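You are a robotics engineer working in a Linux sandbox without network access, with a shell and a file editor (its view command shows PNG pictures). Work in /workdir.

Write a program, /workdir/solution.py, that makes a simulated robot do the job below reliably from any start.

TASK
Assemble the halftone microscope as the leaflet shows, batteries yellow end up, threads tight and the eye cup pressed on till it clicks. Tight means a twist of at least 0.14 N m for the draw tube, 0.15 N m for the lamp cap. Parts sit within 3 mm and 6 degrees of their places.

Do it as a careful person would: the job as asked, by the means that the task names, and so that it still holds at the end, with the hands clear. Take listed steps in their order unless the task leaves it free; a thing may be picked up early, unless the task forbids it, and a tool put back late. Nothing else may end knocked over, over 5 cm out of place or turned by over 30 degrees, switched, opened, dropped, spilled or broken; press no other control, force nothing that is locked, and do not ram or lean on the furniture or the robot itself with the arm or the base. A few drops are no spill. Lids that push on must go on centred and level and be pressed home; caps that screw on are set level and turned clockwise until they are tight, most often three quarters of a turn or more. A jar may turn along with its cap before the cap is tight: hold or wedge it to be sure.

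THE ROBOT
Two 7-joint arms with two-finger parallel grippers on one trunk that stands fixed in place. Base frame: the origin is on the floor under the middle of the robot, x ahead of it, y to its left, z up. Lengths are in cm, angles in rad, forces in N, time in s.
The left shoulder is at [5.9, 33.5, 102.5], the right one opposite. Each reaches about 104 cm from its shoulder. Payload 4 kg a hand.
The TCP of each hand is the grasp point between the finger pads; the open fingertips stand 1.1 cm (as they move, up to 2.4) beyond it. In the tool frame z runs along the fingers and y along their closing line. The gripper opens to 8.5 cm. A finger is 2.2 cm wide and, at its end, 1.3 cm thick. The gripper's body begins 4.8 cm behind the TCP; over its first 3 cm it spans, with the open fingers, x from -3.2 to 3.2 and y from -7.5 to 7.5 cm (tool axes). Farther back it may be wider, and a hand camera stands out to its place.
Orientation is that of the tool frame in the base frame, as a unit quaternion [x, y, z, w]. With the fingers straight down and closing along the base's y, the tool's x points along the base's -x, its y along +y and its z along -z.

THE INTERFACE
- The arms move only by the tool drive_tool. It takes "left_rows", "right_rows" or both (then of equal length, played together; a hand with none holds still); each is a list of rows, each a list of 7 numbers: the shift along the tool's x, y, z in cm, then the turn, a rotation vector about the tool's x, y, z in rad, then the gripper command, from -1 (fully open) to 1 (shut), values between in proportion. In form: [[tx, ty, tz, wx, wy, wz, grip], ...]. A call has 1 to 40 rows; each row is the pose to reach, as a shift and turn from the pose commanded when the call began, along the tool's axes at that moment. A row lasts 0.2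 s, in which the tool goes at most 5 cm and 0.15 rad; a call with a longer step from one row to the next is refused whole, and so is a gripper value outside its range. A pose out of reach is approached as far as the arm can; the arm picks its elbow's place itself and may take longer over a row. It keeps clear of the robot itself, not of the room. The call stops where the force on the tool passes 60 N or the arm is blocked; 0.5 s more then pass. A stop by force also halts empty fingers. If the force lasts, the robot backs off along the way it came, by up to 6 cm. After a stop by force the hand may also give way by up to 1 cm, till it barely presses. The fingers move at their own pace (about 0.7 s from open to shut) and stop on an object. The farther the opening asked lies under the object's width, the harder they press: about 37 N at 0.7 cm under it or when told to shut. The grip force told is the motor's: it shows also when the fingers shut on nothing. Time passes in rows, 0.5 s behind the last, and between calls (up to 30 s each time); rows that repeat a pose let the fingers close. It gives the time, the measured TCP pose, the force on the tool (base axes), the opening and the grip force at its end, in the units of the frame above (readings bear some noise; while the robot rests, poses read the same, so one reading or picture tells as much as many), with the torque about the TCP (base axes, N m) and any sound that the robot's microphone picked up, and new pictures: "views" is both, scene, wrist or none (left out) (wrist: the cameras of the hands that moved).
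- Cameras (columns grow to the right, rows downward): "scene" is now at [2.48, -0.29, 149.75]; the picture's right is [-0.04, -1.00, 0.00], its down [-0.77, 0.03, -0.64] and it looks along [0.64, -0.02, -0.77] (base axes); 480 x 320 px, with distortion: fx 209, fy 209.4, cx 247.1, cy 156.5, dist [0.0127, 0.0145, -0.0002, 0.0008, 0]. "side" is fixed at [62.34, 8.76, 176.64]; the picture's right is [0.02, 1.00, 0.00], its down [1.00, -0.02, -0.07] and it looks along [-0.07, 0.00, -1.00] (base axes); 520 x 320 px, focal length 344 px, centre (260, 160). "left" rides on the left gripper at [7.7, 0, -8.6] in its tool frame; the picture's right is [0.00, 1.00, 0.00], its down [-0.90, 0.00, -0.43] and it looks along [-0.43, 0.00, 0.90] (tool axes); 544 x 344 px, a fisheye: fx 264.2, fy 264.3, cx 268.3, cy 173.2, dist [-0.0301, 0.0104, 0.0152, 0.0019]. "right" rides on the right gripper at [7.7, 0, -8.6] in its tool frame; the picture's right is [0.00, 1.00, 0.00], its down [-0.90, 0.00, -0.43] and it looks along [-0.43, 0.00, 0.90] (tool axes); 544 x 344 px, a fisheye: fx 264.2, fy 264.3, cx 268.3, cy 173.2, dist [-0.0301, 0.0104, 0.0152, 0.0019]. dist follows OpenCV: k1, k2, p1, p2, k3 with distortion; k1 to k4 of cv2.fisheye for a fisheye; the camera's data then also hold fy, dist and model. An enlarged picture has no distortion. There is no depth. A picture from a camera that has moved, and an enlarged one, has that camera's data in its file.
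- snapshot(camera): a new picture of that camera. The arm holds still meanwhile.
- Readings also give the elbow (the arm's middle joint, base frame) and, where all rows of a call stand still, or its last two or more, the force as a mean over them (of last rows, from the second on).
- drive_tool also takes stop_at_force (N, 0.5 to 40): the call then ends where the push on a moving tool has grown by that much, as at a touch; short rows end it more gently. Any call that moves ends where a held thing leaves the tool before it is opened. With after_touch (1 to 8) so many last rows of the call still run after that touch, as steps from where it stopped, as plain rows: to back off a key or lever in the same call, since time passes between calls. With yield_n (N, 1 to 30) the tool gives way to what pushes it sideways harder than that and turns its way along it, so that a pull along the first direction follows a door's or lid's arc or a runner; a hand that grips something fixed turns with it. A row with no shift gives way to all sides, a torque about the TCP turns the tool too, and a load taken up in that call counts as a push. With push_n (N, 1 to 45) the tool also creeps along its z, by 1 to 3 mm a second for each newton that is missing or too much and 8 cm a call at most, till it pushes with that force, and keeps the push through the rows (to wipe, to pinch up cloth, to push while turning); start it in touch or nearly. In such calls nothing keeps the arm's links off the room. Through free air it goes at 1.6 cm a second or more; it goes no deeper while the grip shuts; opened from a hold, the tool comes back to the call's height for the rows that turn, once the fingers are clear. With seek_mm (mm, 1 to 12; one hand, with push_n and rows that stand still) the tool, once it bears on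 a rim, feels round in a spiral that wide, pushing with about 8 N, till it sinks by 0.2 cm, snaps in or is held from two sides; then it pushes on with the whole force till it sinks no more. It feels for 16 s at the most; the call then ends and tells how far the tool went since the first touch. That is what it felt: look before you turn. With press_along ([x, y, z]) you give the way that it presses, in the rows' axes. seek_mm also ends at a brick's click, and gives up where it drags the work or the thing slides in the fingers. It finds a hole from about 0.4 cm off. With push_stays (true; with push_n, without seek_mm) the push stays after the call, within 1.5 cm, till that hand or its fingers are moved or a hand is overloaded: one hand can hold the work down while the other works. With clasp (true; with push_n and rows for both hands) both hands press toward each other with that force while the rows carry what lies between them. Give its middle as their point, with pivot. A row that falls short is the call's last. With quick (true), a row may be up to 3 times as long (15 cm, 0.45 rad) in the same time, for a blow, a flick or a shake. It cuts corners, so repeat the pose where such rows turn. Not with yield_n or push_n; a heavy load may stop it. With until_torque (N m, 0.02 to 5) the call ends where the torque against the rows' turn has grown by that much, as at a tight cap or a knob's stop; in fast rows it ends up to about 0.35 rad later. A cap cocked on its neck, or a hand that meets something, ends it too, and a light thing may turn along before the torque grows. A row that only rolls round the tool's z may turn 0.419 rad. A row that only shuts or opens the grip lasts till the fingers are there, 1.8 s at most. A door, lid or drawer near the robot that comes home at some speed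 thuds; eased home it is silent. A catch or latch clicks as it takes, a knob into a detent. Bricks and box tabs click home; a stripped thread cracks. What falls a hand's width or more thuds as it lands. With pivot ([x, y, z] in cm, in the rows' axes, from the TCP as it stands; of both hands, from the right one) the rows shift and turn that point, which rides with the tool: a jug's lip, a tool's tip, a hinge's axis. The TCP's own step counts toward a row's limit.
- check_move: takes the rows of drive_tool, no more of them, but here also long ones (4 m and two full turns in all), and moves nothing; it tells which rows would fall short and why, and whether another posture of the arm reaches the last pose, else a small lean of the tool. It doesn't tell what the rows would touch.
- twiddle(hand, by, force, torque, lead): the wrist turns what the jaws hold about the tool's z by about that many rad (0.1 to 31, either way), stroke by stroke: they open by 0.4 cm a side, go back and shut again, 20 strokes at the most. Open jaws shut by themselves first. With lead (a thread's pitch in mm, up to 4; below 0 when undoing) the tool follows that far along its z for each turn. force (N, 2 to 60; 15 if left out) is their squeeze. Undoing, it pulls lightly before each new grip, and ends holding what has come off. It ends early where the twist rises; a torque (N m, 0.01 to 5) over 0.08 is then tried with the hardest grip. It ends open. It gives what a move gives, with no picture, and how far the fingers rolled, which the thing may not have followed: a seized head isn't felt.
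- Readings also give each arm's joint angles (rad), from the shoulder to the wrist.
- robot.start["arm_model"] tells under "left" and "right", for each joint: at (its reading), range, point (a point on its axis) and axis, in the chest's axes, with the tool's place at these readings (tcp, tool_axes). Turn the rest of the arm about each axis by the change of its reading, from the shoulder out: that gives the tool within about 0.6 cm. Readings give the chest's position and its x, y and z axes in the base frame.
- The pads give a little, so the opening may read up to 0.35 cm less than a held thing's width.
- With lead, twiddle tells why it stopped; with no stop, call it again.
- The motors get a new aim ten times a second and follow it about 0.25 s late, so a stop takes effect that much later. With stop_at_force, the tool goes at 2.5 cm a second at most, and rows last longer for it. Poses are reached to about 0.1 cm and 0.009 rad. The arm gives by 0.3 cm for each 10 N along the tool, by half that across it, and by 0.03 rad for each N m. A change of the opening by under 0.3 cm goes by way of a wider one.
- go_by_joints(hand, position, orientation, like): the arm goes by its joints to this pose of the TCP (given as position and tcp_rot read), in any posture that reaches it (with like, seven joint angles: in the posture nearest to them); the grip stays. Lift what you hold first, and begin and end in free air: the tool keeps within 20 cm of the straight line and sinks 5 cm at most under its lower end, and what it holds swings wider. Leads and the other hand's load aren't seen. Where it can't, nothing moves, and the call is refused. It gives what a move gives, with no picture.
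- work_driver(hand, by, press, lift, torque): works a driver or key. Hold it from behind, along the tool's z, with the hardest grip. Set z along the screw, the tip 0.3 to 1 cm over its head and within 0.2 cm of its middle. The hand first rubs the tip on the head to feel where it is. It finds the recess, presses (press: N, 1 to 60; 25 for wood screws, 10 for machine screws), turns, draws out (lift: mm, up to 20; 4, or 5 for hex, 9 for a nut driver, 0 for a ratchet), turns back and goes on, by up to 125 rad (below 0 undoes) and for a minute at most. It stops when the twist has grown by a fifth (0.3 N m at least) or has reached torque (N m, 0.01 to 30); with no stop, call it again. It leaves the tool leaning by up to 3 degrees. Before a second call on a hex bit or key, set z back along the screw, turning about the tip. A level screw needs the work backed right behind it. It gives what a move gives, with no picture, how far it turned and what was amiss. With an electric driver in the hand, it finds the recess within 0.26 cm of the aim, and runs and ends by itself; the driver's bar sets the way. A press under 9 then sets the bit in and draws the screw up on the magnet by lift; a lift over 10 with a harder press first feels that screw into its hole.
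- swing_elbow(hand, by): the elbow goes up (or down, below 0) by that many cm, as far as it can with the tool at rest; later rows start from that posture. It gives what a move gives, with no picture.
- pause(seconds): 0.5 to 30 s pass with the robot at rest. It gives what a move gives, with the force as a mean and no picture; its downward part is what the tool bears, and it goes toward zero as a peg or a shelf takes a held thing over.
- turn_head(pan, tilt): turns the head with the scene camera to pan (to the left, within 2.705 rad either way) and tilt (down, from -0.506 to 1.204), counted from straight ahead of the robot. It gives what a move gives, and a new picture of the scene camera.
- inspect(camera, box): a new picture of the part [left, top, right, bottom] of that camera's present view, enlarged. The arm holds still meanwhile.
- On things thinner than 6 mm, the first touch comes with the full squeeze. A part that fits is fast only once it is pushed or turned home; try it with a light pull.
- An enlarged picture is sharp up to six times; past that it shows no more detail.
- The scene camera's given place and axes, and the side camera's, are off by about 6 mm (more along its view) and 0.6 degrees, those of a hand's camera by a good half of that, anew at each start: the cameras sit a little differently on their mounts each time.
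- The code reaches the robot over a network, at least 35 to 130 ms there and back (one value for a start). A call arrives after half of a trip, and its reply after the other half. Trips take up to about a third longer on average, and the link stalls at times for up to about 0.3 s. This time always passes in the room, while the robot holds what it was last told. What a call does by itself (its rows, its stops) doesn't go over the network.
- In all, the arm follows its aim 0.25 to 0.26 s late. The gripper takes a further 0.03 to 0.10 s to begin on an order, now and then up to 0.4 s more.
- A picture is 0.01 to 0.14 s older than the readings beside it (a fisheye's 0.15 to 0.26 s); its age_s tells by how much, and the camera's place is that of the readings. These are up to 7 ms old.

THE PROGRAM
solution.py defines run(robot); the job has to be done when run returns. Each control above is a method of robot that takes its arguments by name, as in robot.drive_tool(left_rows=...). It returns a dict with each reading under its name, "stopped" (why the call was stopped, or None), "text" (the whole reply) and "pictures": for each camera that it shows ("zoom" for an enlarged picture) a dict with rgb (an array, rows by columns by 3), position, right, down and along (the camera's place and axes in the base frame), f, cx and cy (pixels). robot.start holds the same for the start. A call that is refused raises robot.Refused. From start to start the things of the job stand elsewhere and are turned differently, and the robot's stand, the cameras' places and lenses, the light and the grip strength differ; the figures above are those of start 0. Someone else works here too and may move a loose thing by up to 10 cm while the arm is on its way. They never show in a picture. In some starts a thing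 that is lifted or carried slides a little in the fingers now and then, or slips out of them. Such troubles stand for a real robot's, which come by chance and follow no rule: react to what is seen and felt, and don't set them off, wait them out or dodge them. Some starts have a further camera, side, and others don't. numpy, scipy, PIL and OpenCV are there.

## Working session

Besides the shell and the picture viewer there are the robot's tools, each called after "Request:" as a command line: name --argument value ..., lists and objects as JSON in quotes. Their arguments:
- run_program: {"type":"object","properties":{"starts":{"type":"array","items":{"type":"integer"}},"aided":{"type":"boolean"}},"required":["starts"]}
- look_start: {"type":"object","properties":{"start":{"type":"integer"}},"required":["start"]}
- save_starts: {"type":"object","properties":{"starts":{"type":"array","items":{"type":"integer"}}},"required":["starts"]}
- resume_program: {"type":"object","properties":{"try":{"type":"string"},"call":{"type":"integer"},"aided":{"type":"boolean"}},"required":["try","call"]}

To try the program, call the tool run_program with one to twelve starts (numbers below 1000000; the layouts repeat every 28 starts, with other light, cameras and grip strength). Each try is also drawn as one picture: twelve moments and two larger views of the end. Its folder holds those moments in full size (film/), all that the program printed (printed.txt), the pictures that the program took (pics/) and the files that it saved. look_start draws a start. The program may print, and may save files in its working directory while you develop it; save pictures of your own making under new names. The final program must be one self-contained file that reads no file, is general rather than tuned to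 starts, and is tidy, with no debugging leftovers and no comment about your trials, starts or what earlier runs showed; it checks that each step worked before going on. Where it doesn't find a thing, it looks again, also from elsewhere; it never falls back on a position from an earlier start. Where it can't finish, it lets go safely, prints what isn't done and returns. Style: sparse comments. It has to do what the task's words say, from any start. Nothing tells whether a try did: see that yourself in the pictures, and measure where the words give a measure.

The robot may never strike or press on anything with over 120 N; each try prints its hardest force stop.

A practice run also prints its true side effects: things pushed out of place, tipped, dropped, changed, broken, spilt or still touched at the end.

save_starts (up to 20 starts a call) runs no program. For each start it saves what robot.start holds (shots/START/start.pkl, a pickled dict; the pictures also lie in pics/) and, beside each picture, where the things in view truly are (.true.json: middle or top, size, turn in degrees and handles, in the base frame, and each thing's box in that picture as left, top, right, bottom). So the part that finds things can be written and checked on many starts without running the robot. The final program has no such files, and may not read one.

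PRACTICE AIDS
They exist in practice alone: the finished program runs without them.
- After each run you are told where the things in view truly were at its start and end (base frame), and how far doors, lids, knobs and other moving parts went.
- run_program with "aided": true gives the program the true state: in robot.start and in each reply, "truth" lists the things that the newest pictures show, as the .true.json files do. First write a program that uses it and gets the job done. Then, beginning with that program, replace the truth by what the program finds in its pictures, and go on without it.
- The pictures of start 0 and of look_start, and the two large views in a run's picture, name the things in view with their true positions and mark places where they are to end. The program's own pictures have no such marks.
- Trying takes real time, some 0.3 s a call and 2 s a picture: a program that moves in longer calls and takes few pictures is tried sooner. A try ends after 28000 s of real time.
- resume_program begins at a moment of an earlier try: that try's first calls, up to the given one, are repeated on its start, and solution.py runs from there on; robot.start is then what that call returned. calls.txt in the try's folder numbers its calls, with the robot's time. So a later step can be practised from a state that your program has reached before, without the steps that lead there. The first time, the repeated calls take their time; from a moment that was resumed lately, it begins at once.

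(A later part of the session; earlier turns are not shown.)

```bash
cd /workdir; cat src/25_match.py src/27_room.py
```

```text
# Middle and spread of each paint's tone (log of red/green, blue/green and green), counted from the tablecloth's.
PAINTS = {
    "cloth": ((0, 0, 0), (0.035, 0.04, 0.5)),
    "wood": ((0.09, -0.39, 0.65), (0.1, 0.16, 0.55)),
    "steel": ((-0.16, 0.02, 0.2), (0.04, 0.05, 0.5)),
    "black": ((-0.075, -0.08, -0.3), (0.05, 0.09, 0.7)),
    "chrome": ((-0.075, -0.07, 0.45), (0.055, 0.08, 0.7)),
    "white": ((-0.07, -0.1, 0.9), (0.06, 0.08, 0.45)),
    "glass": ((-0.43, 0.2, 0.2), (0.1, 0.08, 0.5)),
    "gold": ((0.21, -1.05, -0.05), (0.16, 0.38, 0.6)),
    "red": ((1.15, -0.25, -1.1), (0.55, 0.4, 1.2)),
    "green": ((-0.5, -0.52, 0.15), (0.3, 0.22, 0.7)),
    "yellow": ((0.04, -1.0, 0.85), (0.14, 0.33, 0.5)),
    "blue": ((-0.45, 0.42, -0.1), (0.16, 0.14, 0.9)),
}


def tone_of(log):
    return log @ np.array([[1, 0, 0], [-1, -1, 1], [0, 1, 0]], np.float32)


def paint_fit(tone, paint):
    middle, spread = PAINTS[paint]
    return (1 / (1 + (((tone - middle) / spread) ** 2).sum(axis=-1) ** 2)).astype(np.float32)


class Evidence:
    """A small copy of a view round a point: edge directions and paints, to be matched with templates."""

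    def __init__(self, view, point, span, density):
        self.view, self.zoom = view, density / view.scale(point)
        self.side = fft.next_fast_len(int(2 * span * density), real=True)
        self.corner = view.project(point) - (self.side // 2) / self.zoom
        grid = self.corner + np.dstack(np.mgrid[:self.side, :self.side][::-1]) / self.zoom
        log = sample(cv2.GaussianBlur(view.log, (0, 0), max(0.6, 0.5 / self.zoom)), grid)
        self.inside, self.tone = view.inside(grid), tone_of(log) - view.lens.cloth
        dx, dy = (cv2.Sobel(log, cv2.CV_32F, *order, scale=1 / 8) for order in ((1, 0), (0, 1)))
        xx, yy, xy = ((a * b).sum(axis=2) for a, b in ((dx, dx), (dy, dy), (dx, dy)))
        self.spectra = {name: fft.rfft2(cv2.GaussianBlur(edges * self.inside / (xx + yy + 0.04 ** 2), (0, 0), 0.6))
                        for name, edges in (("square", xx - yy), ("slant", 2 * xy))}

    def match(self, layer, offsets, values):
        if layer not in self.spectra:
            self.spectra[layer] = fft.rfft2(paint_fit(self.tone, layer) * self.inside)
        kernel = np.zeros((self.side, self.side), np.float32)
        cells = -np.rint(offsets * self.zoom).astype(int) % self.side
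        np.add.at(kernel, (cells[:, 1], cells[:, 0]), np.float32(values))
        return fft.rfft2(kernel) * self.spectra[layer]

    def scores(self, shape, pose):
        """From 0 to 1, the match of the shape, turned as in the pose, with its origin at each pixel."""
        middle = self.view.project(pose.p)
        _, pixels, normals = self.view.outline(shape, pose)
        nx, ny = normals.T
        edges = (self.match("square", pixels - middle, nx * nx - ny * ny)
                 + self.match("slant", pixels - middle, 2 * nx * ny)) / max(len(pixels), 1)
        patches = shape.patches(pose.to_own(self.view.camera.p))
        weight = sum(areas.sum() ** 0.5 for _, areas in patches.values())
        paints = np.zeros_like(edges)
        for paint, (points, areas) in patches.items():
            paints += self.match(paint, self.view.project(pose.to_base(points)) - middle, areas / areas.sum() ** 0.5 / weight)
        edges, paints = fft.irfft2([edges, paints], (self.side, self.side))
        return np.maximum(edges, 0) * np.sqrt(0.05 + 0.95 * np.maximum(paints, 0))

    def pixels(self, points):
        return ((self.view.project(points) - self.corner) * self.zoom).astype(np.float32)


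def disc(radius):
    return cv2.getStructuringElement(cv2.MORPH_ELLIPSE, (2 * radius + 1,) * 2)


def directions(step, tilts):
    """Axes spread evenly over a band of tilts from upright."""
    axes = []
    for tilt in np.linspace(*tilts, int(round((tilts[1] - tilts[0]) / step)) + 1):
        axes += list(np.sin(tilt) * circle(np.sin(tilt), step) + np.cos(tilt) * UP)
    return axes


def search(views, shape, guesses, reach, rises, detail):
    """For each guess at one spot, the best (score, pose) within reach and at one of the rises over it; best first."""
    density = detail / shape.size
    evidence = [Evidence(view, guesses[0].p, reach + shape.size / 2 + max(rises) + 1, density) for view in views]
    steps = np.arange(-reach, reach + 1e-6, 0.8 / density)
    shifts = np.stack(np.meshgrid(steps, steps, rises), axis=-1).reshape(len(steps), -1, 3)
    found, pixels = [], {}
    for guess in guesses:
        level = round(guess.p[2], 2)
        if level not in pixels:
            pixels[level] = [e.pixels(guess.p + shifts) for e in evidence]
        total = 0
        for e, at in zip(evidence, pixels[level]):
            scores = e.scores(shape, guess)
            leeway = disc(round(e.view.lens.play * density))
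            total += sample(0.8 * cv2.dilate(scores, leeway) + 0.2 * scores, at) / len(views)
        best = np.unravel_index(np.argmax(total), total.shape)
        found.append((float(total[best]), guess.shifted(shifts[best])))
    return sorted(found, key=lambda hit: -hit[0])


def polish(views, shape, pose, slack=FREE):
    """The pose drawn onto the edges, with a score of how well it then fits."""
    pose, met = refine(views, shape, pose, slack)
    return np.cbrt(search(views, shape, [pose], 0, [0.0], 70)[0][0] ** 2 * met), pose


def in_fingers(view, shape, pose):
    """The pose of a held part, which may have slid down or tipped between the pads, and the share of edges met."""
    hinge = view.tool.R[:, 1]
    down = unit(hinge[2] * hinge - UP)
    axes = np.c_[np.cross(hinge, down), hinge, down]
    sliding, tipping = np.array([1e-3, 1e-3, 1, 1e-4, 1e-4, 1e-4]), np.array([1, 1e-3, 1, 1e-4, 0.3, 1e-4])
    slid = max((refine([view], shape, pose.shifted(slide * down), sliding, axes=axes) for slide in np.arange(0, 1.5, 0.2)),
               key=lambda fit: fit[1])
    starts = [Pose(view.tool.p + turn(tip * hinge) @ (pose.p - view.tool.p) + slide * down, turn(tip * hinge) @ pose.R)
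              for tip in np.arange(-0.3, 0.31, 0.1) for slide in (0, 0.3, 0.6, 0.9)]
    tipped = max((refine([view], shape, start, tipping, axes=axes) for start in starts), key=lambda fit: fit[1])
    return tipped if tipped[1] > slid[1] + 0.12 else slid


def calibrate(views, shape, pose, marks, slack):
    """Learns a camera's mount from views of one thing from many sides; gives the thing's pose and the edges met.

    The marks are round members of the thing, each with its offset."""
    lens, seen = views[0].lens, []
    for view, (mark, at) in product(views, marks):
        place = pose * Pose(at)
        evidence = Evidence(view, place.p, 8, 14)
        middle = evidence.side // 2
        scores = evidence.scores(mark, place)[middle - 16:middle + 17, middle - 16:middle + 17]
        seen.append(view.project(place.p) + (np.array(cv2.minMaxLoc(scores)[3]) - 16) / evidence.zoom)

    def adjusted(x):
        lens.mount = Pose(x[:3], turn(x[3:6]))
        return Pose(pose.p + x[6:9], turn(x[9] * UP) @ pose.R)

    def misses(x):
        thing = adjusted(x)
        pixels = [view.project(thing.to_base(at)) for view, (_, at) in product(views, marks)]
        return np.r_[(np.array(pixels) - seen).ravel() / 2, x / np.r_[MOUNT_SLACK, 0.6, 0.6, min(slack[2], 0.3), 0.05]]

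    return refine(views, shape, adjusted(least_squares(misses, np.zeros(10), loss="soft_l1").x), slack, lens=lens)


class Chart:
    """Survey pictures laid onto a level plane: for each cell, how well it fits each paint."""

    STEP, CORNER, CELLS = 0.25, np.array([36.0, -64.0]), (272, 512)

    def __init__(self, views, height):
        cells = np.dstack(np.mgrid[:self.CELLS[0], :self.CELLS[1]])
        self.points = np.dstack([self.CORNER + self.STEP * cells, np.full(self.CELLS, height)])
        self.views, self.shown = views, np.array([view.shows(self.points) for view in views])
        self.tones = np.array([sample(cv2.GaussianBlur(tone_of(view.log), (0, 0), 1.0), view.project(self.points))
                               for view in views])

    def learn_cloth(self):
        for view in self.views:
            own = np.array([other.lens is view.lens for other in self.views])
            tones = self.tones[own][self.shown[own]][::37]
            for _ in range(4):
                view.lens.cloth = np.average(tones, axis=0, weights=paint_fit(tones - view.lens.cloth, "cloth") ** 2)

    def fit(self, *paints):
        """The mean over the views of the best fit among the paints."""
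        total = np.zeros(self.CELLS, np.float32)
        for view, shown, tones in zip(self.views, self.shown, self.tones):
            total[shown] += np.max([paint_fit(tones[shown] - view.lens.cloth, paint) for paint in paints], axis=0)
        return total / np.maximum(self.shown.sum(axis=0), 1).astype(np.float32)

    def detail(self):
        """High where edges run in all directions, as they do round a small part."""
        total = np.zeros((*self.CELLS, 3), np.float32)
        for shown, tones in zip(self.shown, self.tones):
            dx, dy = (cv2.Sobel(tones, cv2.CV_32F, *order, scale=1 / 8) for order in ((1, 0), (0, 1)))
            moments = np.dstack([(a * b).sum(axis=2) for a, b in ((dx, dx), (dy, dy), (dx, dy))])
            total += shown[..., None] * moments / (moments[..., :1] + moments[..., 1:2] + 0.05 ** 2)
        xx, yy, xy = cv2.split(self.blurred(total / np.maximum(self.shown.sum(axis=0), 1)[..., None], 1.2))
        return (xx + yy) / 2 - np.hypot((xx - yy) / 2, xy)

    def blurred(self, image, cm):
        return cv2.GaussianBlur(image, (0, 0), cm / self.STEP)

    def rectangle(self, inner, outer, size, yaws):
        """The score and pose of the rectangle that has the most of one fit inside and of the other round it."""
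        half = int((np.hypot(*size) / 2 + 2) / self.STEP)
        offsets = np.dstack([*np.mgrid[-half:half + 1, -half:half + 1], np.zeros((2 * half + 1,) * 2)]) * self.STEP
        found = []
        for yaw in yaws:
            away = box_distance((offsets @ turn(yaw * UP))[..., :2], np.array(size) / 2)
            total = sum(cv2.filter2D(image, -1, zone / np.float32(zone.sum()), borderType=cv2.BORDER_CONSTANT)
                        for image, zone in ((inner, away < 0), (outer, (away > 0) & (away < 1.5))))
            found.append((total.max(), Pose(self.points[np.unravel_index(total.argmax(), total.shape)], turn(yaw * UP))))
        return max(found, key=lambda hit: hit[0])

    def hull(self, image):
        """The convex hull of the large patches of a fit."""
        patches = cv2.morphologyEx(np.uint8(self.blurred(image, 0.5) > 0.5), cv2.MORPH_OPEN, disc(10))
        if not patches.any():
            raise Trouble("the table is not in view")
        return cv2.fillConvexPoly(patches, cv2.convexHull(cv2.findNonZero(patches)), 1)

    def peaks(self, image, count, apart, least):
        """The highest cells, each that far from the others."""
        image, cells = image.copy(), []
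        while len(cells) < count and image.max() > least:
            cells.append(np.unravel_index(image.argmax(), image.shape))
            cv2.circle(image, (int(cells[-1][1]), int(cells[-1][0])), int(apart / self.STEP), 0, -1)
        return cells

    def at(self, image, points):
        cells = np.rint((points[..., :2] - self.CORNER) / self.STEP).astype(int)
        return image[tuple(np.clip(cells, 0, np.array(self.CELLS) - 1).T)]


# ---------------------------------------------------------------- the table and what is on it

TABLE_HEIGHT = 74.0
LEAFLET = Block((20, 46, 29), "white")
LIKELY, SURE = 0.22, 0.37


@dataclass(eq=False)
class Part:
    """Heights count from the table: the mouth that takes the part, and the part's middle once it is home.

    The fingers reach down the part by hold. A part is fast once the hand has felt its joint being made."""
    name: str
    shape: Lathed
    column: float
    mouth: float
    seat: float
    hold: float
    joint: str = "slide"
    pose: Pose = None
    disturbed: bool = False
    fast: bool = False

    @property
    def home(self):
        return np.array([self.column, 0, self.seat])

    @property
    def sunk(self):
        """How far the top lies under the mouth once the part is home."""
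        return self.mouth - self.seat - self.shape.height / 2


def leaflet_steps():
    return [Part("objective lens", LENS, BARREL_X, 7.6, 4.3, 0.7),
            Part("spacer ring", SPACER, BARREL_X, 7.6, 5.7, 0.7),
            Part("scale ring", SCALE, BARREL_X, 7.6, 7.1, 0.7),
            Part("draw tube", DRAW_TUBE, BARREL_X, 7.6, 9.2, 2.2, "thread"),
            Part("eyepiece", EYEPIECE, BARREL_X, 11.6, 11.7, 1.7),
            Part("eye cup", EYE_CUP, BARREL_X, 13.7, 13.9, 1.1, "click"),
            Part("first battery", BATTERY, LAMP_X, 11.6, 4.3, 1.5),
            Part("second battery", BATTERY, LAMP_X, 11.6, 9.3, 1.5),
            Part("lamp cap", LAMP_CAP, LAMP_X, 11.6, 11.8, 1.1, "thread")]


@dataclass
class Sighting:
    score: float
    pose: Pose
    shape: Lathed


def apart(a, b):
    """The distance in plan."""
    return np.linalg.norm((a - b)[..., :2], axis=-1)


def nearest_views(views, point, count=3):
    shown = [view for view in views if view.shows(point + np.outer([0, 4], UP), margin=20).all()]
    return sorted(shown, key=lambda view: np.linalg.norm(view.camera.p - point))[:count]


class Room:
    def __init__(self):
        self.table, self.parts, self.sightings = TABLE_HEIGHT, leaflet_steps(), []
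        self.loose, self.stand_shape = list(self.parts), STAND
        self.stand = self.board = self.leaflet = self.chart = self.inland = None

    def set_done(self, part, done):
        self.loose = [other for other in self.parts if (not done if other is part else other in self.loose)]
        self.stand_shape = STAND.with_parts((other.shape, other.home) for other in self.parts if other not in self.loose)

    def on_column(self, part, height):
        return self.stand.to_base(np.array([part.column, 0, height]))

    def on_table(self, point, rise=0.0):
        return np.r_[point[:2], self.table + rise]

    def resting(self, shape, point, axes):
        return [Pose(self.on_table(point, shape.depth(axis)), swing(UP, axis)) for axis in axes]

    def fixtures(self):
        return [(shape, pose * Pose(at)) for body, pose in ((BOARD, self.board), (self.stand_shape, self.stand)) if pose
                for shape, at in body.members]

    def obstacles(self, spot=None):
        """Shapes and poses of all that is on the table, but for the round things that stand at the spot."""
        things = self.fixtures() + [(part.shape, part.pose) for part in self.loose] + [(LEAFLET, self.leaflet)]
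        return [(shape, pose) for shape, pose in things
                if pose and (spot is None or isinstance(shape, Block) or apart(pose.p, spot) > 1)]

    def distance(self, points, obstacles):
        return np.min([points[:, 2] - self.table, *(shape.distance(pose.to_own(points)) for shape, pose in obstacles)], axis=0)

    def screened(self, point, eye, obstacles):
        return self.distance(point + np.arange(1.5, 20)[:, None] * unit(eye - point), obstacles).min() < 0.5

    def map_out(self, views):
        """Finds the table's edge, the leaflet, the board and the stand in the pictures of a survey."""
        chart = self.chart = Chart(views, self.table + 1.2)
        chart.learn_cloth()
        cloth, ground = chart.fit("cloth"), chart.fit("cloth", "wood")
        table = chart.hull(cloth)
        self.inland = cv2.distanceTransform(table, cv2.DIST_L2, 5) * chart.STEP
        white = chart.fit("white") * table
        broad = white * np.minimum(chart.blurred(white, 4) / 0.35, 1)
        score, pose = chart.rectangle(broad, (table - white) * chart.shown.any(axis=0), (2, 42), np.arange(-0.6, 0.6, 0.02))
        if score > 1.1:
            foot = Pose(self.on_table(pose.to_base(np.array([-1.0, 0, 0]))), pose.R @ turn([0, 0.35, 0]))
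            self.leaflet = foot * Pose(LEAFLET.half * [1, 0, 1])
        self.board = self.find_body(BOARD, chart.fit("wood"), cloth)
        if not (stand := self.find_body(self.stand_shape, chart.fit("steel"), ground)):
            raise Trouble("the stand is not in view")
        self.stand = stand

    def find_body(self, body, inner, outer):
        """The board or the stand, by its base's colour first and then by its edges."""
        _, pose = self.chart.rectangle(inner, outer, 2 * body.members[0][0].half[:2], np.arange(0, np.pi, 0.05))
        pose = Pose(self.on_table(pose.p), pose.R)
        for reach, yaws in ((5, np.arange(0, 2 * np.pi, np.pi / 24)), (1.5, np.arange(-0.09, 0.1, 0.03))):
            if not (views := nearest_views(self.chart.views, pose.p)):
                return None
            guesses = [Pose(pose.p, turn(yaw * UP) @ pose.R) for yaw in yaws]
            score, pose = search(views, body, guesses, reach, [0.0], 90)[0]
        return refine(views, body, pose, SLIDING, (0.6, 0.45, 0.3))[0] if score > 0.25 else None

    def follow_stand(self, views, shape):
        """Brings the stand's pose up to date, if the views show it near its place; tells whether they do."""
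        fits = [refine(views, shape, self.stand, SLIDING)]
        if fits[0][1] < 0.45:
            guesses = [Pose(self.stand.p, turn(yaw * UP) @ self.stand.R) for yaw in np.arange(-0.15, 0.16, 0.03)]
            fits.append(refine(views, shape, search(views, shape, guesses, 2.0, [0.0], 180)[0][1], SLIDING))
        pose, met = max(fits, key=lambda fit: fit[1])
        if met > 0.3:
            self.stand = pose
        return met > 0.3

    def floors(self, spot, within=2.5):
        """Heights over the table at which a part near this spot may rest."""
        return np.array([0.0] + [pose.p[2] + shape.half[2] - self.table for shape, pose in self.fixtures()
                                 if isinstance(shape, Block) and box_distance(pose.to_own(spot)[:2], shape.half[:2]) < within])

    def rises(self, spot, step):
        return np.add.outer(self.floors(spot), np.arange(-0.2, 0.21, step)).ravel()

    def open_ground(self, chart):
        """Where on the table a loose part may be: not at the leaflet or on any large print."""
        other = np.uint8((chart.fit("cloth", "wood", "steel") < 0.4) & (self.inland > 0))
        large = cv2.morphologyEx(other, cv2.MORPH_OPEN, np.ones((31, 31), np.uint8))
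        region = (self.inland > 1) & (cv2.dilate(large, disc(3)) == 0)
        if self.leaflet:
            region &= LEAFLET.distance(self.leaflet.to_own(chart.points)) > 0
        return region

    def find_parts(self):
        """Matches the loose parts with the likely spots of the survey."""
        chart, fixtures = Chart(self.chart.views, self.table + 1.8), self.fixtures()
        columns = [(shape, pose) for shape, pose in fixtures if isinstance(shape, Lathed)]
        region = self.open_ground(chart) & np.all([apart(chart.points, pose.p) > shape.radius for shape, pose in columns], axis=0)
        cells = chart.peaks(chart.detail() * region, 40, 3.2, 0.03)
        axes = directions(0.3, (0, 0.6)) + directions(0.25, (np.pi / 2, np.pi / 2)) + [-UP]
        self.sightings = []
        for shape in self.loose_shapes():
            promise = chart.blurred(chart.fit(*shape.paints - {"chrome"}), 1.2)
            for cell in sorted(cells, key=lambda cell: -promise[cell])[:16 if "black" in shape.paints else 7]:
                point = chart.points[cell]
                if views := nearest_views([view for view in chart.views if not self.screened(point, view.camera.p, columns)], point):
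                    score, pose = search(views, shape, self.resting(shape, point, axes), 3.0, self.rises(point, 0.2), 36)[0]
                    if chart.at(self.inland, pose.p) > 0.5 and self.distance(pose.p[None] + UP, columns)[0] > 0.6 * shape.radius:
                        self.sightings.append(Sighting(score, pose, shape))
        self.assign()

    def loose_shapes(self):
        return list(dict.fromkeys(part.shape for part in self.loose))

    def assign(self):
        """Shares the things sighted out among the loose parts. Sightings at one place are of one thing."""
        things = []
        for sighting in sorted(self.sightings, key=lambda sighting: -sighting.score):
            for best, fits in things:
                if apart(sighting.pose.p, best.pose.p) < max(best.shape.radius + 0.6 * sighting.shape.radius, 2.3):
                    fits.setdefault(sighting.shape, sighting)
                    break
            else:
                things.append((sighting, {sighting.shape: sighting}))
        gains = np.array([[max(fits[part.shape].score - LIKELY, 0) if part.shape in fits else 0 for _, fits in things]
                          for part in self.loose])
        for part in self.loose:
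            part.pose = None
        for k, j in zip(*linear_sum_assignment(gains, maximize=True)):
            if gains[k, j]:
                self.loose[k].pose = things[j][1][self.loose[k].shape].pose

    def forget(self, spot, shape=None):
        """Drops the sightings at the spot, or just those of one shape; gives the best score among them."""
        gone = [s for s in self.sightings if apart(s.pose.p, spot) < 2.3 and shape in (None, s.shape)]
        self.sightings = [s for s in self.sightings if not any(s is other for other in gone)]
        return max((s.score for s in gone), default=0)

    def confirm(self, shape, pose):
        self.forget(pose.p)
        self.sightings.append(Sighting(1.0, pose, shape))

    def identify(self, views, shape, spot):
        """What close views show at the spot: this shape or one that looks like it."""
        found = []
        for other in self.loose_shapes():
            if other is shape or "black" in other.paints & shape.paints:
                guesses = self.resting(other, spot, directions(0.25, (0, np.pi)))
                found += [Sighting(*hit, other) for hit in search(views, other, guesses, 2.0, self.rises(spot, 0.1), 48)]
        found = sorted(found, key=lambda sighting: -sighting.score)[:6]
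        return max((Sighting(*polish(views, s.shape, s.pose), s.shape) for s in found), key=lambda sighting: sighting.score)

    def at_rest(self, views, shape, pose):
        """The pose made exact, with the knowledge that a part which is all but upright stands flat on a floor."""
        pose, _ = refine(views, shape, pose)
        axis = -pose.axis if shape in RINGS and pose.axis[2] < 0 else pose.axis
        floors = self.table + self.floors(pose.p, shape.radius) + shape.height / 2
        level = floors[np.argmin(abs(floors - pose.p[2]))]
        if abs(axis[2]) < np.cos(0.14) or abs(level - pose.p[2]) > 0.4:
            return Pose(pose.p, swing(UP, axis))
        return refine(views, shape, Pose(np.r_[pose.p[:2], level], swing(UP, np.sign(axis[2]) * UP)), SLIDING)[0]

    def at_column(self, views, part):
        """The part's pose if the views show it in or on its mouth, else None."""
        shape, found = part.shape, []
        for at in part.home + np.outer(np.arange(0, part.sunk + shape.height, 0.4), UP):
            if part.sunk < 3 or at[2] + shape.height / 2 > part.mouth + 0.6:
                found.append(polish(views, Fitted(shape, self.stand_shape, at), self.stand * Pose(at)))
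        perched = [Pose(self.on_column(part, part.mouth + shape.depth(axis)), swing(UP, axis)) for axis in directions(0.15, (0, 0.6))]
        found += [polish(views, shape, pose) for _, pose in search(views, shape, perched, 1.0, np.arange(-1.0, 0.3, 0.1), 48)[:4]]
        score, pose = max(found, key=lambda hit: hit[0])
        return pose if score > (0.4 if part.fast else 0.5) else None

    def is_home(self, part):
        """Judges by the pose last seen. A part deep in its tube may be out of sight; the parts over it vouch for it."""
        if not part.pose:
            return part.fast and part.sunk > 0
        off = part.pose.p - self.on_column(part, part.seat)
        if part.sunk > 0:
            return off[2] < part.sunk + 0.4 and np.hypot(*off[:2]) < 0.4
        return np.linalg.norm(off) < 0.22 and angle_between(part.pose.axis, UP) < 0.08 and (part.fast or part.joint != "thread")

    def free_spots(self, radius, origin, shoulder):
        """Level, roomy places within easy reach of that shoulder for a part that comes from the origin, the best first."""
        chart = self.chart
        points, room = chart.points.reshape(-1, 3), np.full(self.inland.size, 8.0)
        for shape, pose in self.obstacles(origin):
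            if shape is BOARD.members[0][0]:
                room[abs(box_distance(pose.to_own(points)[:, :2], shape.half[:2])) < radius + 2] = 0
            else:
                room = np.minimum(room, shape.distance(pose.to_own(points + 0.4 * UP)))
        room = room.reshape(chart.CELLS) * (chart.blurred(chart.fit("cloth", "wood"), 1.5) > 0.35)
        usable = (room > radius + 1.5) & (self.inland > 6) & (abs(apart(chart.points, shoulder) - 55) < 11)
        merit = usable * (20 + room + 0.3 * np.minimum(self.inland, 14) - 0.12 * apart(chart.points, origin))
        spots = [chart.points[cell] for cell in chart.peaks(merit, 10, 5, 0)]
        return [self.on_table(spot, self.floors(spot, 0).max()) for spot in spots]
```

```bash
cd /workdir; cat src/30_hand.py src/40_plan.py
```

```text
# ---------------------------------------------------------------- hands

DOWN = np.diag([-1.0, 1.0, -1.0])
FULL_OPENING, SPARE, HOVER = 8.5, 1.2, 7.0
EASY_POSTURE = [-0.3, 0.4, -0.8, 1.45, 0.3, 1.45, 2.2]
CLEAR_SIGHT = 0.2
ARM, FOREARM, WRIST = 42.08, 31.43, 30.95
FISHEYE_F, FISHEYE_CENTRE = 264.0, np.array([270.0, 172.0])


def tool_axes(yaw, lean=np.zeros(3)):
    """Fingers down and turned by yaw about the vertical, then leant by a level rotation vector."""
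    return turn(lean) @ turn(yaw * UP) @ DOWN


def fingertip(opening):
    """How far the fingertips stand beyond the TCP."""
    return -3.27 + np.sqrt(5.7 ** 2 - (opening / 2 - 0.6) ** 2)


@dataclass
class Hold:
    """A grip on a part: the part's pose in the tool frame and its width between the pads."""
    part: Part
    pose: Pose
    width: float
    cost: float = 0.0


class Hand:
    def __init__(self, robot, side, readings):
        self.robot, self.side, self.readings = robot, side, readings
        self.sign = 1 if side == "left" else -1
        self.lens, self.offsets, self.hold = Lens(), [], None
        self.unwound = self.clicked = False
        self.grip = 1 - 2 * min(self.opening / FULL_OPENING, 1)
        self.shoulder = np.add(robot.start["arm_model"][side]["point"][1], readings["chest position"])
        place = self.shoulder + [32, 18.5 * self.sign, 1.5]
        self.rest = Pose(place, tool_axes(self.yaw(place, 0.5)))

    def read(self, name):
        return self.readings[f"{self.side}_{name}"]

    @property
    def pose(self):
        return Pose(np.array(self.read("position"), float), Rotation.from_quat(self.read("tcp_rot")).as_matrix())

    @property
    def opening(self):
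        return self.read("width")

    def grips(self, width):
        return width - 0.45 < self.opening < width + 0.2

    def is_empty(self):
        self.stay()
        return self.opening < 0.6

    def check_load(self):
        if self.is_empty():
            raise Trouble(f"the {self.hold.part.name} has left the fingers")

    def call(self, control, **arguments):
        reply = getattr(self.robot, control)(**arguments)
        self.readings.update({key: value for key, value in reply.items() if key != "pictures"})
        self.clicked |= any(line.startswith("heard") and ("snap" in line or "click" in line) for line in reply["text"].splitlines())
        return reply

    def yaw(self, point, twist=0.0):
        """The yaw of the tool at that point when the wrist has been turned by twist from pointing away."""
        return float(np.arctan2(point[1] - self.shoulder[1], point[0] - self.shoulder[0])) + self.sign * twist

    def twist_and_lean(self, pose):
        lean = swing(-UP, pose.axis)
        level = lean.T @ pose.R @ DOWN
        twist = self.sign * (np.arctan2(level[1, 0], level[0, 0]) - self.yaw(pose.p))
        return (twist + 0.2) % (2 * np.pi) - 0.2, rotvec(lean)

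    def reaches(self, pose, spare=1.5):
        """Whether the arm, with its elbow up, can take this pose."""
        line = pose.p - WRIST * pose.axis - self.shoulder
        span = np.linalg.norm(line)
        if not 28 < span < ARM + FOREARM - spare:
            return False
        bend = np.arccos((span ** 2 + FOREARM ** 2 - ARM ** 2) / (2 * span * FOREARM))
        forearm = turn(bend * unit(np.cross(UP, line))) @ line
        return angle_between(forearm, pose.axis) < 2.03 - 0.05 * spare and abs(self.twist_and_lean(pose)[0] - 3) < 3 - 0.2 * spare

    def unwind(self, height):
        """Rises to that height and goes by the joints to the place of rest, in the posture that the work is planned for."""
        if self.pose.p[2] < height:
            self.shift((height - self.pose.p[2]) * UP, 2.0)
        self.call("go_by_joints", hand=self.side, position=self.rest.p.tolist(), like=EASY_POSTURE,
                  orientation=Rotation.from_matrix(self.rest.R).as_quat().tolist())
        self.unwound = True

    def between(self, start, goal, stride, pace):
        (twist0, lean0), (twist1, lean1) = self.twist_and_lean(start), self.twist_and_lean(goal)
        yaw0, yaw1 = self.yaw(start.p, twist0), self.yaw(goal.p, twist1)
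        rotation = abs(yaw1 - yaw0) + np.linalg.norm(lean1 - lean0)
        count = int(max(np.linalg.norm(goal.p - start.p) / stride, rotation / pace)) + 1
        return [Pose(start.p + s * (goal.p - start.p), tool_axes(yaw0 + s * (yaw1 - yaw0), lean0 + s * (lean1 - lean0)))
                for s in np.arange(1, count + 1) / count]

    def trace(self, goals, stride, pace):
        poses = [self.pose]
        for goal in goals:
            poses += self.between(poses[-1], goal, stride, pace)
        return poses[1:]

    def rows(self, poses):
        back = self.pose.inverse()
        return [[*map(float, step.p), *map(float, rotvec(step.R)), self.grip] for step in (back * p for p in poses)]

    def drive(self, rows, **options):
        return self.call("drive_tool", **{f"{self.side}_rows": rows}, **options)

    def stay(self, count=1, **options):
        return self.drive([[0, 0, 0, 0, 0, 0, self.grip]] * count, **options)

    def move(self, *goals, stride=3.0):
        """Goes through the poses in free air."""
        poses = self.trace(goals, stride, 0.13)
        while poses:
            count = next((k for k, pose in enumerate(poses[:40]) if np.linalg.norm(rotvec(self.pose.R.T @ pose.R)) > 2.8), 40)
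            reply = self.drive(self.rows(poses[:count]))
            last, poses = poses[:count][-1], poses[count:]
            if reply["stopped"]:
                raise Trouble(f"the {self.side} hand was stopped: {reply['stopped']}")
            if np.linalg.norm(self.pose.p - last.p) > 1.5 or np.linalg.norm(rotvec(self.pose.R.T @ last.R)) > 0.15:
                self.unwound = False
                raise Trouble(f"the {self.side} hand did not get where it was sent")

    def shift(self, by, stride=1.0, **options):
        """A straight move; tells why it was stopped, if it was."""
        count = int(np.linalg.norm(by) / stride) + 1
        step = self.pose.R.T @ by / count
        return self.drive([[*map(float, k * step), 0, 0, 0, self.grip] for k in range(1, count + 1)], **options)["stopped"]

    def settle(self, goal, tolerance=0.04):
        """Works off the arm's small level error. The arm only answers to a step of some size, so each one has a hop."""
        for _ in range(6):
            if apart(goal.p, self.pose.p) < tolerance and np.linalg.norm(rotvec(self.pose.R.T @ goal.R)) < 0.008:
                return
            self.drive(self.rows([goal.shifted(0.3 * UP), goal]))

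    def wiggle(self, radius, push):
        """Pushes along the tool while it goes once round a small circle and rolls to and fro."""
        rows = [[radius * np.cos(a), radius * np.sin(a), 0, 0, 0, 0.12 * np.sin(2 * a), self.grip] for a in np.arange(1, 13) * np.pi / 6]
        self.drive(rows + [[0, 0, 0, 0, 0, 0, self.grip]] * 2, push_n=push)

    def set_opening(self, opening):
        self.grip = float(1 - 2 * np.clip(opening / FULL_OPENING, 0, 1))
        self.stay()

    def withdraw(self):
        self.move(self.pose.shifted(-HOVER * self.pose.axis), stride=1.5)

    def release(self):
        self.set_opening(self.opening + SPARE)
        self.hold = None
        self.withdraw()

    def picture(self, point, span):
        """An enlarged view that takes in that span on each side of the point."""
        self.stay()
        local = (self.pose * CAMERA).to_own(point)
        off_axis = np.arctan2(np.hypot(*local[:2]), local[2])
        middle = FISHEYE_CENTRE + FISHEYE_F * off_axis * unit(local[:2] + 1e-9)
        half = np.maximum(45.0, FISHEYE_F * np.arctan(np.array(span) / np.linalg.norm(local)))
        box = np.clip(np.r_[middle - half, middle + half], 0, [544, 344, 544, 344])
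        reply = self.robot.inspect(camera=self.side, box=[int(b) for b in box])
        view = View(reply["pictures"]["zoom"], self.lens)
        self.offsets.append((view.told * CAMERA.inverse()).p - self.pose.p)
        self.lens.offset = np.mean(self.offsets, axis=0)
        return view


def looking_at(point, yaw, pitch, distance):
    """The tool pose whose camera sees the point clear of the fingers, at that pitch from straight down."""
    axes = tool_axes(yaw, (pitch - CLEAR_SIGHT) * heading(yaw - np.pi / 2))
    sight = np.array([-np.sin(CLEAR_SIGHT), 0, np.cos(CLEAR_SIGHT)])
    return Pose(point - axes @ (distance * sight + CAMERA.p), axes)


# ---------------------------------------------------------------- planning

PAD = 1.1


@cache
def hand_points(opening):
    """Points on the hand in the tool frame, and the margin that each needs."""
    tip, pad = fingertip(opening), opening / 2
    boxes = [((-PAD, pad, tip - 3.8), (PAD, pad + 1.3, tip), 0.6, 0.0),
             ((-1.9, pad, tip - 6.5), (1.9, pad + 3.4, tip - 3.8), 1.2, 0.1),
             ((-1.4, 4, -10), (1.4, 7.6, -2.5), 1.5, 0.3),
             ((-3.2, 0, -12), (3.2, 4.5, -4.8), 2, 0.6),
             ((3, 0, -14), (10.5, 4.5, -7.3), 2, 0.6),
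             ((-4.7, 0, -36), (4.7, 4.7, -12), 4, 1.0)]
    faces = [(box_points(low, high, step)[0] * [1, side, 1], margin) for (low, high, step, margin), side in product(boxes, (1, -1))]
    return joined((points, np.full(len(points), margin)) for points, margin in faces)


def clearance(room, obstacles, tool, opening, hold=None):
    """The least gap between the hand, with what it holds, and the obstacles."""
    points, margins = hand_points(round(min(opening, FULL_OPENING), 1))
    gap = (room.distance(tool.to_base(points), obstacles) - margins).min()
    if hold:
        gap = min(gap, room.distance((tool * hold.pose).to_base(hold.part.shape.rims[0][::5]), obstacles).min())
    return gap


def route(room, hand, goal):
    """Poses that take the hand to the goal through free air, as low as can be."""
    obstacles, start, options = room.obstacles(), hand.pose, []

    def gap(pose):
        return clearance(room, obstacles, pose, hand.opening, hand.hold)

    wanted = min(2.5, gap(start), gap(goal)) - 0.1
    for rise, back in sorted(product((0, 3, 7, 12, 18), (0, 4, 9, 16)), key=sum):
        level = min(start.p[2], goal.p[2]) + rise
        way = [pose.shifted(max(level - pose.p[2], 0) * UP - back * heading(hand.yaw(pose.p))) for pose in (start, goal)]
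        poses = hand.trace([*way, goal], 2.0, 0.2)
        if all(hand.reaches(pose, 0.3) for pose in poses[1:]):
            options.append((min(map(gap, poses)), [*way, goal] if rise or back else [goal]))
            if options[-1][0] > wanted:
                break
    least, way = max(options, key=lambda option: option[0], default=(-np.inf, None))
    if least < min(wanted, 0.3):
        raise Trouble(f"the {hand.side} hand has no free way")
    return way


def viewpoints(room, hand, point, wishes, screens):
    """For each wished (twist, pitch, distance), a tool pose much like it that is free and adds a new view."""
    changes = sorted(product(np.arange(-1.8, 1.9, 0.3), (0, -0.15, 0.15, -0.3, 0.3, 0.45), (0, 3, 7, 12)),
                     key=lambda change: np.abs(change) @ [1, 2.5, 0.08])
    poses, sights, obstacles = [], [], room.obstacles()
    for wish in wishes:
        for twist, pitch, distance in np.add(wish, changes):
            pose = looking_at(point, hand.yaw(point, twist), pitch, distance)
            eye = (pose * CAMERA).p
            if (pose.p[2] > room.table + 11 and hand.reaches(pose, 2.0)
                    and all(angle_between(eye - point, sight) > 0.3 for sight in sights)
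                    and not room.screened(point, eye, screens)
                    and clearance(room, obstacles, pose, hand.opening, hand.hold) > 2.5):
                poses.append(pose)
                sights.append(eye - point)
                break
    return sorted(poses, key=lambda pose: hand.twist_and_lean(pose)[0])


def make_hold(part, end=1, slant=0.0, share=1.0, bite=PAD):
    """The grip at one end of a part with the fingers slanted from its axis.

    One corner of the pads reaches that share of the usual way down the part, the other passes its axis by bite."""
    shape, depth, side = part.shape, share * part.hold, -1 if slant < 0 else 1
    if depth > min(shape.height - 0.3, 3.5):
        return None
    down = np.arange(0, depth + 0.15, 0.05)
    widths = shape.width_at(end * (shape.height / 2 - down))
    width, tip = widths.max(), fingertip(widths.max()) * UP
    out, beyond = np.array([np.sin(slant), 0, -np.cos(slant)]), side * np.array([np.cos(slant), 0, np.sin(slant)])
    face = (out @ (tip - [side * PAD, 0, 0]) + depth) * out + (beyond @ (tip + [side * PAD, 0, 0]) - bite) * beyond
    line = face - down[:, None] * out
    contact = 0.05 * np.sum((abs(line[:, 0]) < PAD - 0.1) & (line[:, 2] < tip[2] - 0.1) & (widths > width - 0.1))
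    if contact < 0.4:
        return None
    cost = 2 * abs(slant) + 0.3 * abs(np.log(share)) + 0.3 * abs(bite - PAD) + 1.5 * max(0.9 - contact, 0)
    return Hold(part, Pose(face - shape.height / 2 * out, turn([0, np.pi * (end > 0) - slant, 0])), width, cost)


def all_holds(part):
    slants = (0, 0.15, 0.3, 0.45, 0.6, 0.8, 1.0, 1.3, np.pi / 2)
    holds = [make_hold(part, *options) for options in product(
        (1, -1), {side * slant for side in (1, -1) for slant in slants}, (1, 0.75, 1.35, 2), (PAD, 1.5, 1.9, 0.8, 0.5))]
    return sorted(filter(None, holds), key=lambda hold: hold.cost)


def tool_for(room, hand, hold, place, hover=HOVER):
    """The (cost, tool pose) of the best turn of the hand round a part at that place, or None."""
    obstacles, options = room.obstacles(place.p), []
    toward = np.arctan2(place.axis[1], place.axis[0]) if abs(place.axis[2]) < 0.999 else hand.yaw(place.p)
    for spin in toward + np.arange(0, 2 * np.pi, np.pi / 12):
        tool = Pose(place.p, turn(toward * UP) @ turn([0, angle_between(UP, place.axis), 0])
                    @ turn((spin - toward) * UP)) * hold.pose.inverse()
        way = [tool.shifted(-back * tool.axis) for back in (0, 2, 4, hover)]
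        if tool.axis[2] < -0.5 and hand.reaches(way[0]) and hand.reaches(way[-1]):
            gap = clearance(room, obstacles, tool, hold.width)
            if gap > 0.12:
                gap = min(gap, *(clearance(room, obstacles, pose, hold.width + SPARE) for pose in way))
                wide = clearance(room, obstacles, way[0].shifted(UP), hold.width + SPARE)
                cost = 3 * max(0.6 - gap, 0) + 0.3 * max(2 - wide, 0) + 0.02 * abs(hand.twist_and_lean(tool)[0] - 0.7)
                options += [(cost, tool)] * int(gap > 0.12)
    return min(options, key=lambda option: option[0], default=None)


def landing(room, hand, hold, spots, axes):
    """The (cost, tool pose) with which the held part can be set down, with its axis one of these ways, or None."""
    for spot, axis in product(spots, axes):
        if found := tool_for(room, hand, hold, Pose(spot + hold.part.shape.depth(axis) * UP, swing(UP, axis))):
            return found
    return None


def resting_axes(hand):
    """Upright is best; else lying with the top toward that hand's shoulder, from where it can be stood up."""
    return [UP], [-heading(np.radians(-20.0 * hand.sign))]


def plan_transfer(room, hands, builder, part):
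    """The hand, grip and tool pose with which to bring a part to where the builder can take it from above."""
    spots = room.free_spots(part.shape.radius, part.pose.p, builder.shoulder)
    for axes in resting_axes(builder):
        best = np.inf, None
        for hold, hand in product(all_holds(part), hands):
            if hold.cost >= best[0]:
                break
            if (pick := tool_for(room, hand, hold, part.pose)) and hold.cost + pick[0] < best[0]:
                if (drop := landing(room, hand, hold, spots, axes)) and hold.cost + pick[0] + drop[0] < best[0]:
                    best = hold.cost + pick[0] + drop[0], (hand, hold, pick[1])
        if best[1]:
            return best[1]
    raise Trouble(f"no grip on the {part.name} is free")


def plan_pull(room, hand, distance):
    """The grip on the lamp tube, the shift and the tool pose with which to get the stand that much nearer the shoulder."""
    tube, base = Part("stand", LAMP_TUBE, LAMP_X, 0, STAND.members[2][1][2], 2.5), STAND.members[0][0]
    others = [(shape, pose) for shape, pose in room.obstacles() if apart(pose.p, room.stand.p) > LAMP_X + 0.1]
    footprint = room.stand.to_base(base.lines[0] + UP)

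    def merit(aside):
        shift = -distance / np.cos(aside) * heading(hand.yaw(room.stand.p) + aside)
        return min(room.distance(footprint + shift, others).min(), 0.5) - 0.1 * abs(aside), shift

    shift = max(map(merit, np.arange(-0.6, 0.61, 0.2)), key=lambda option: option[0])[1]
    for slant in (0, 0.15, 0.3, 0.45):
        hold = make_hold(tube, slant=slant)
        if pick := tool_for(room, hand, hold, room.stand * Pose(tube.home)):
            return hold, shift, pick[1]
    raise Trouble("the stand is out of reach")
```

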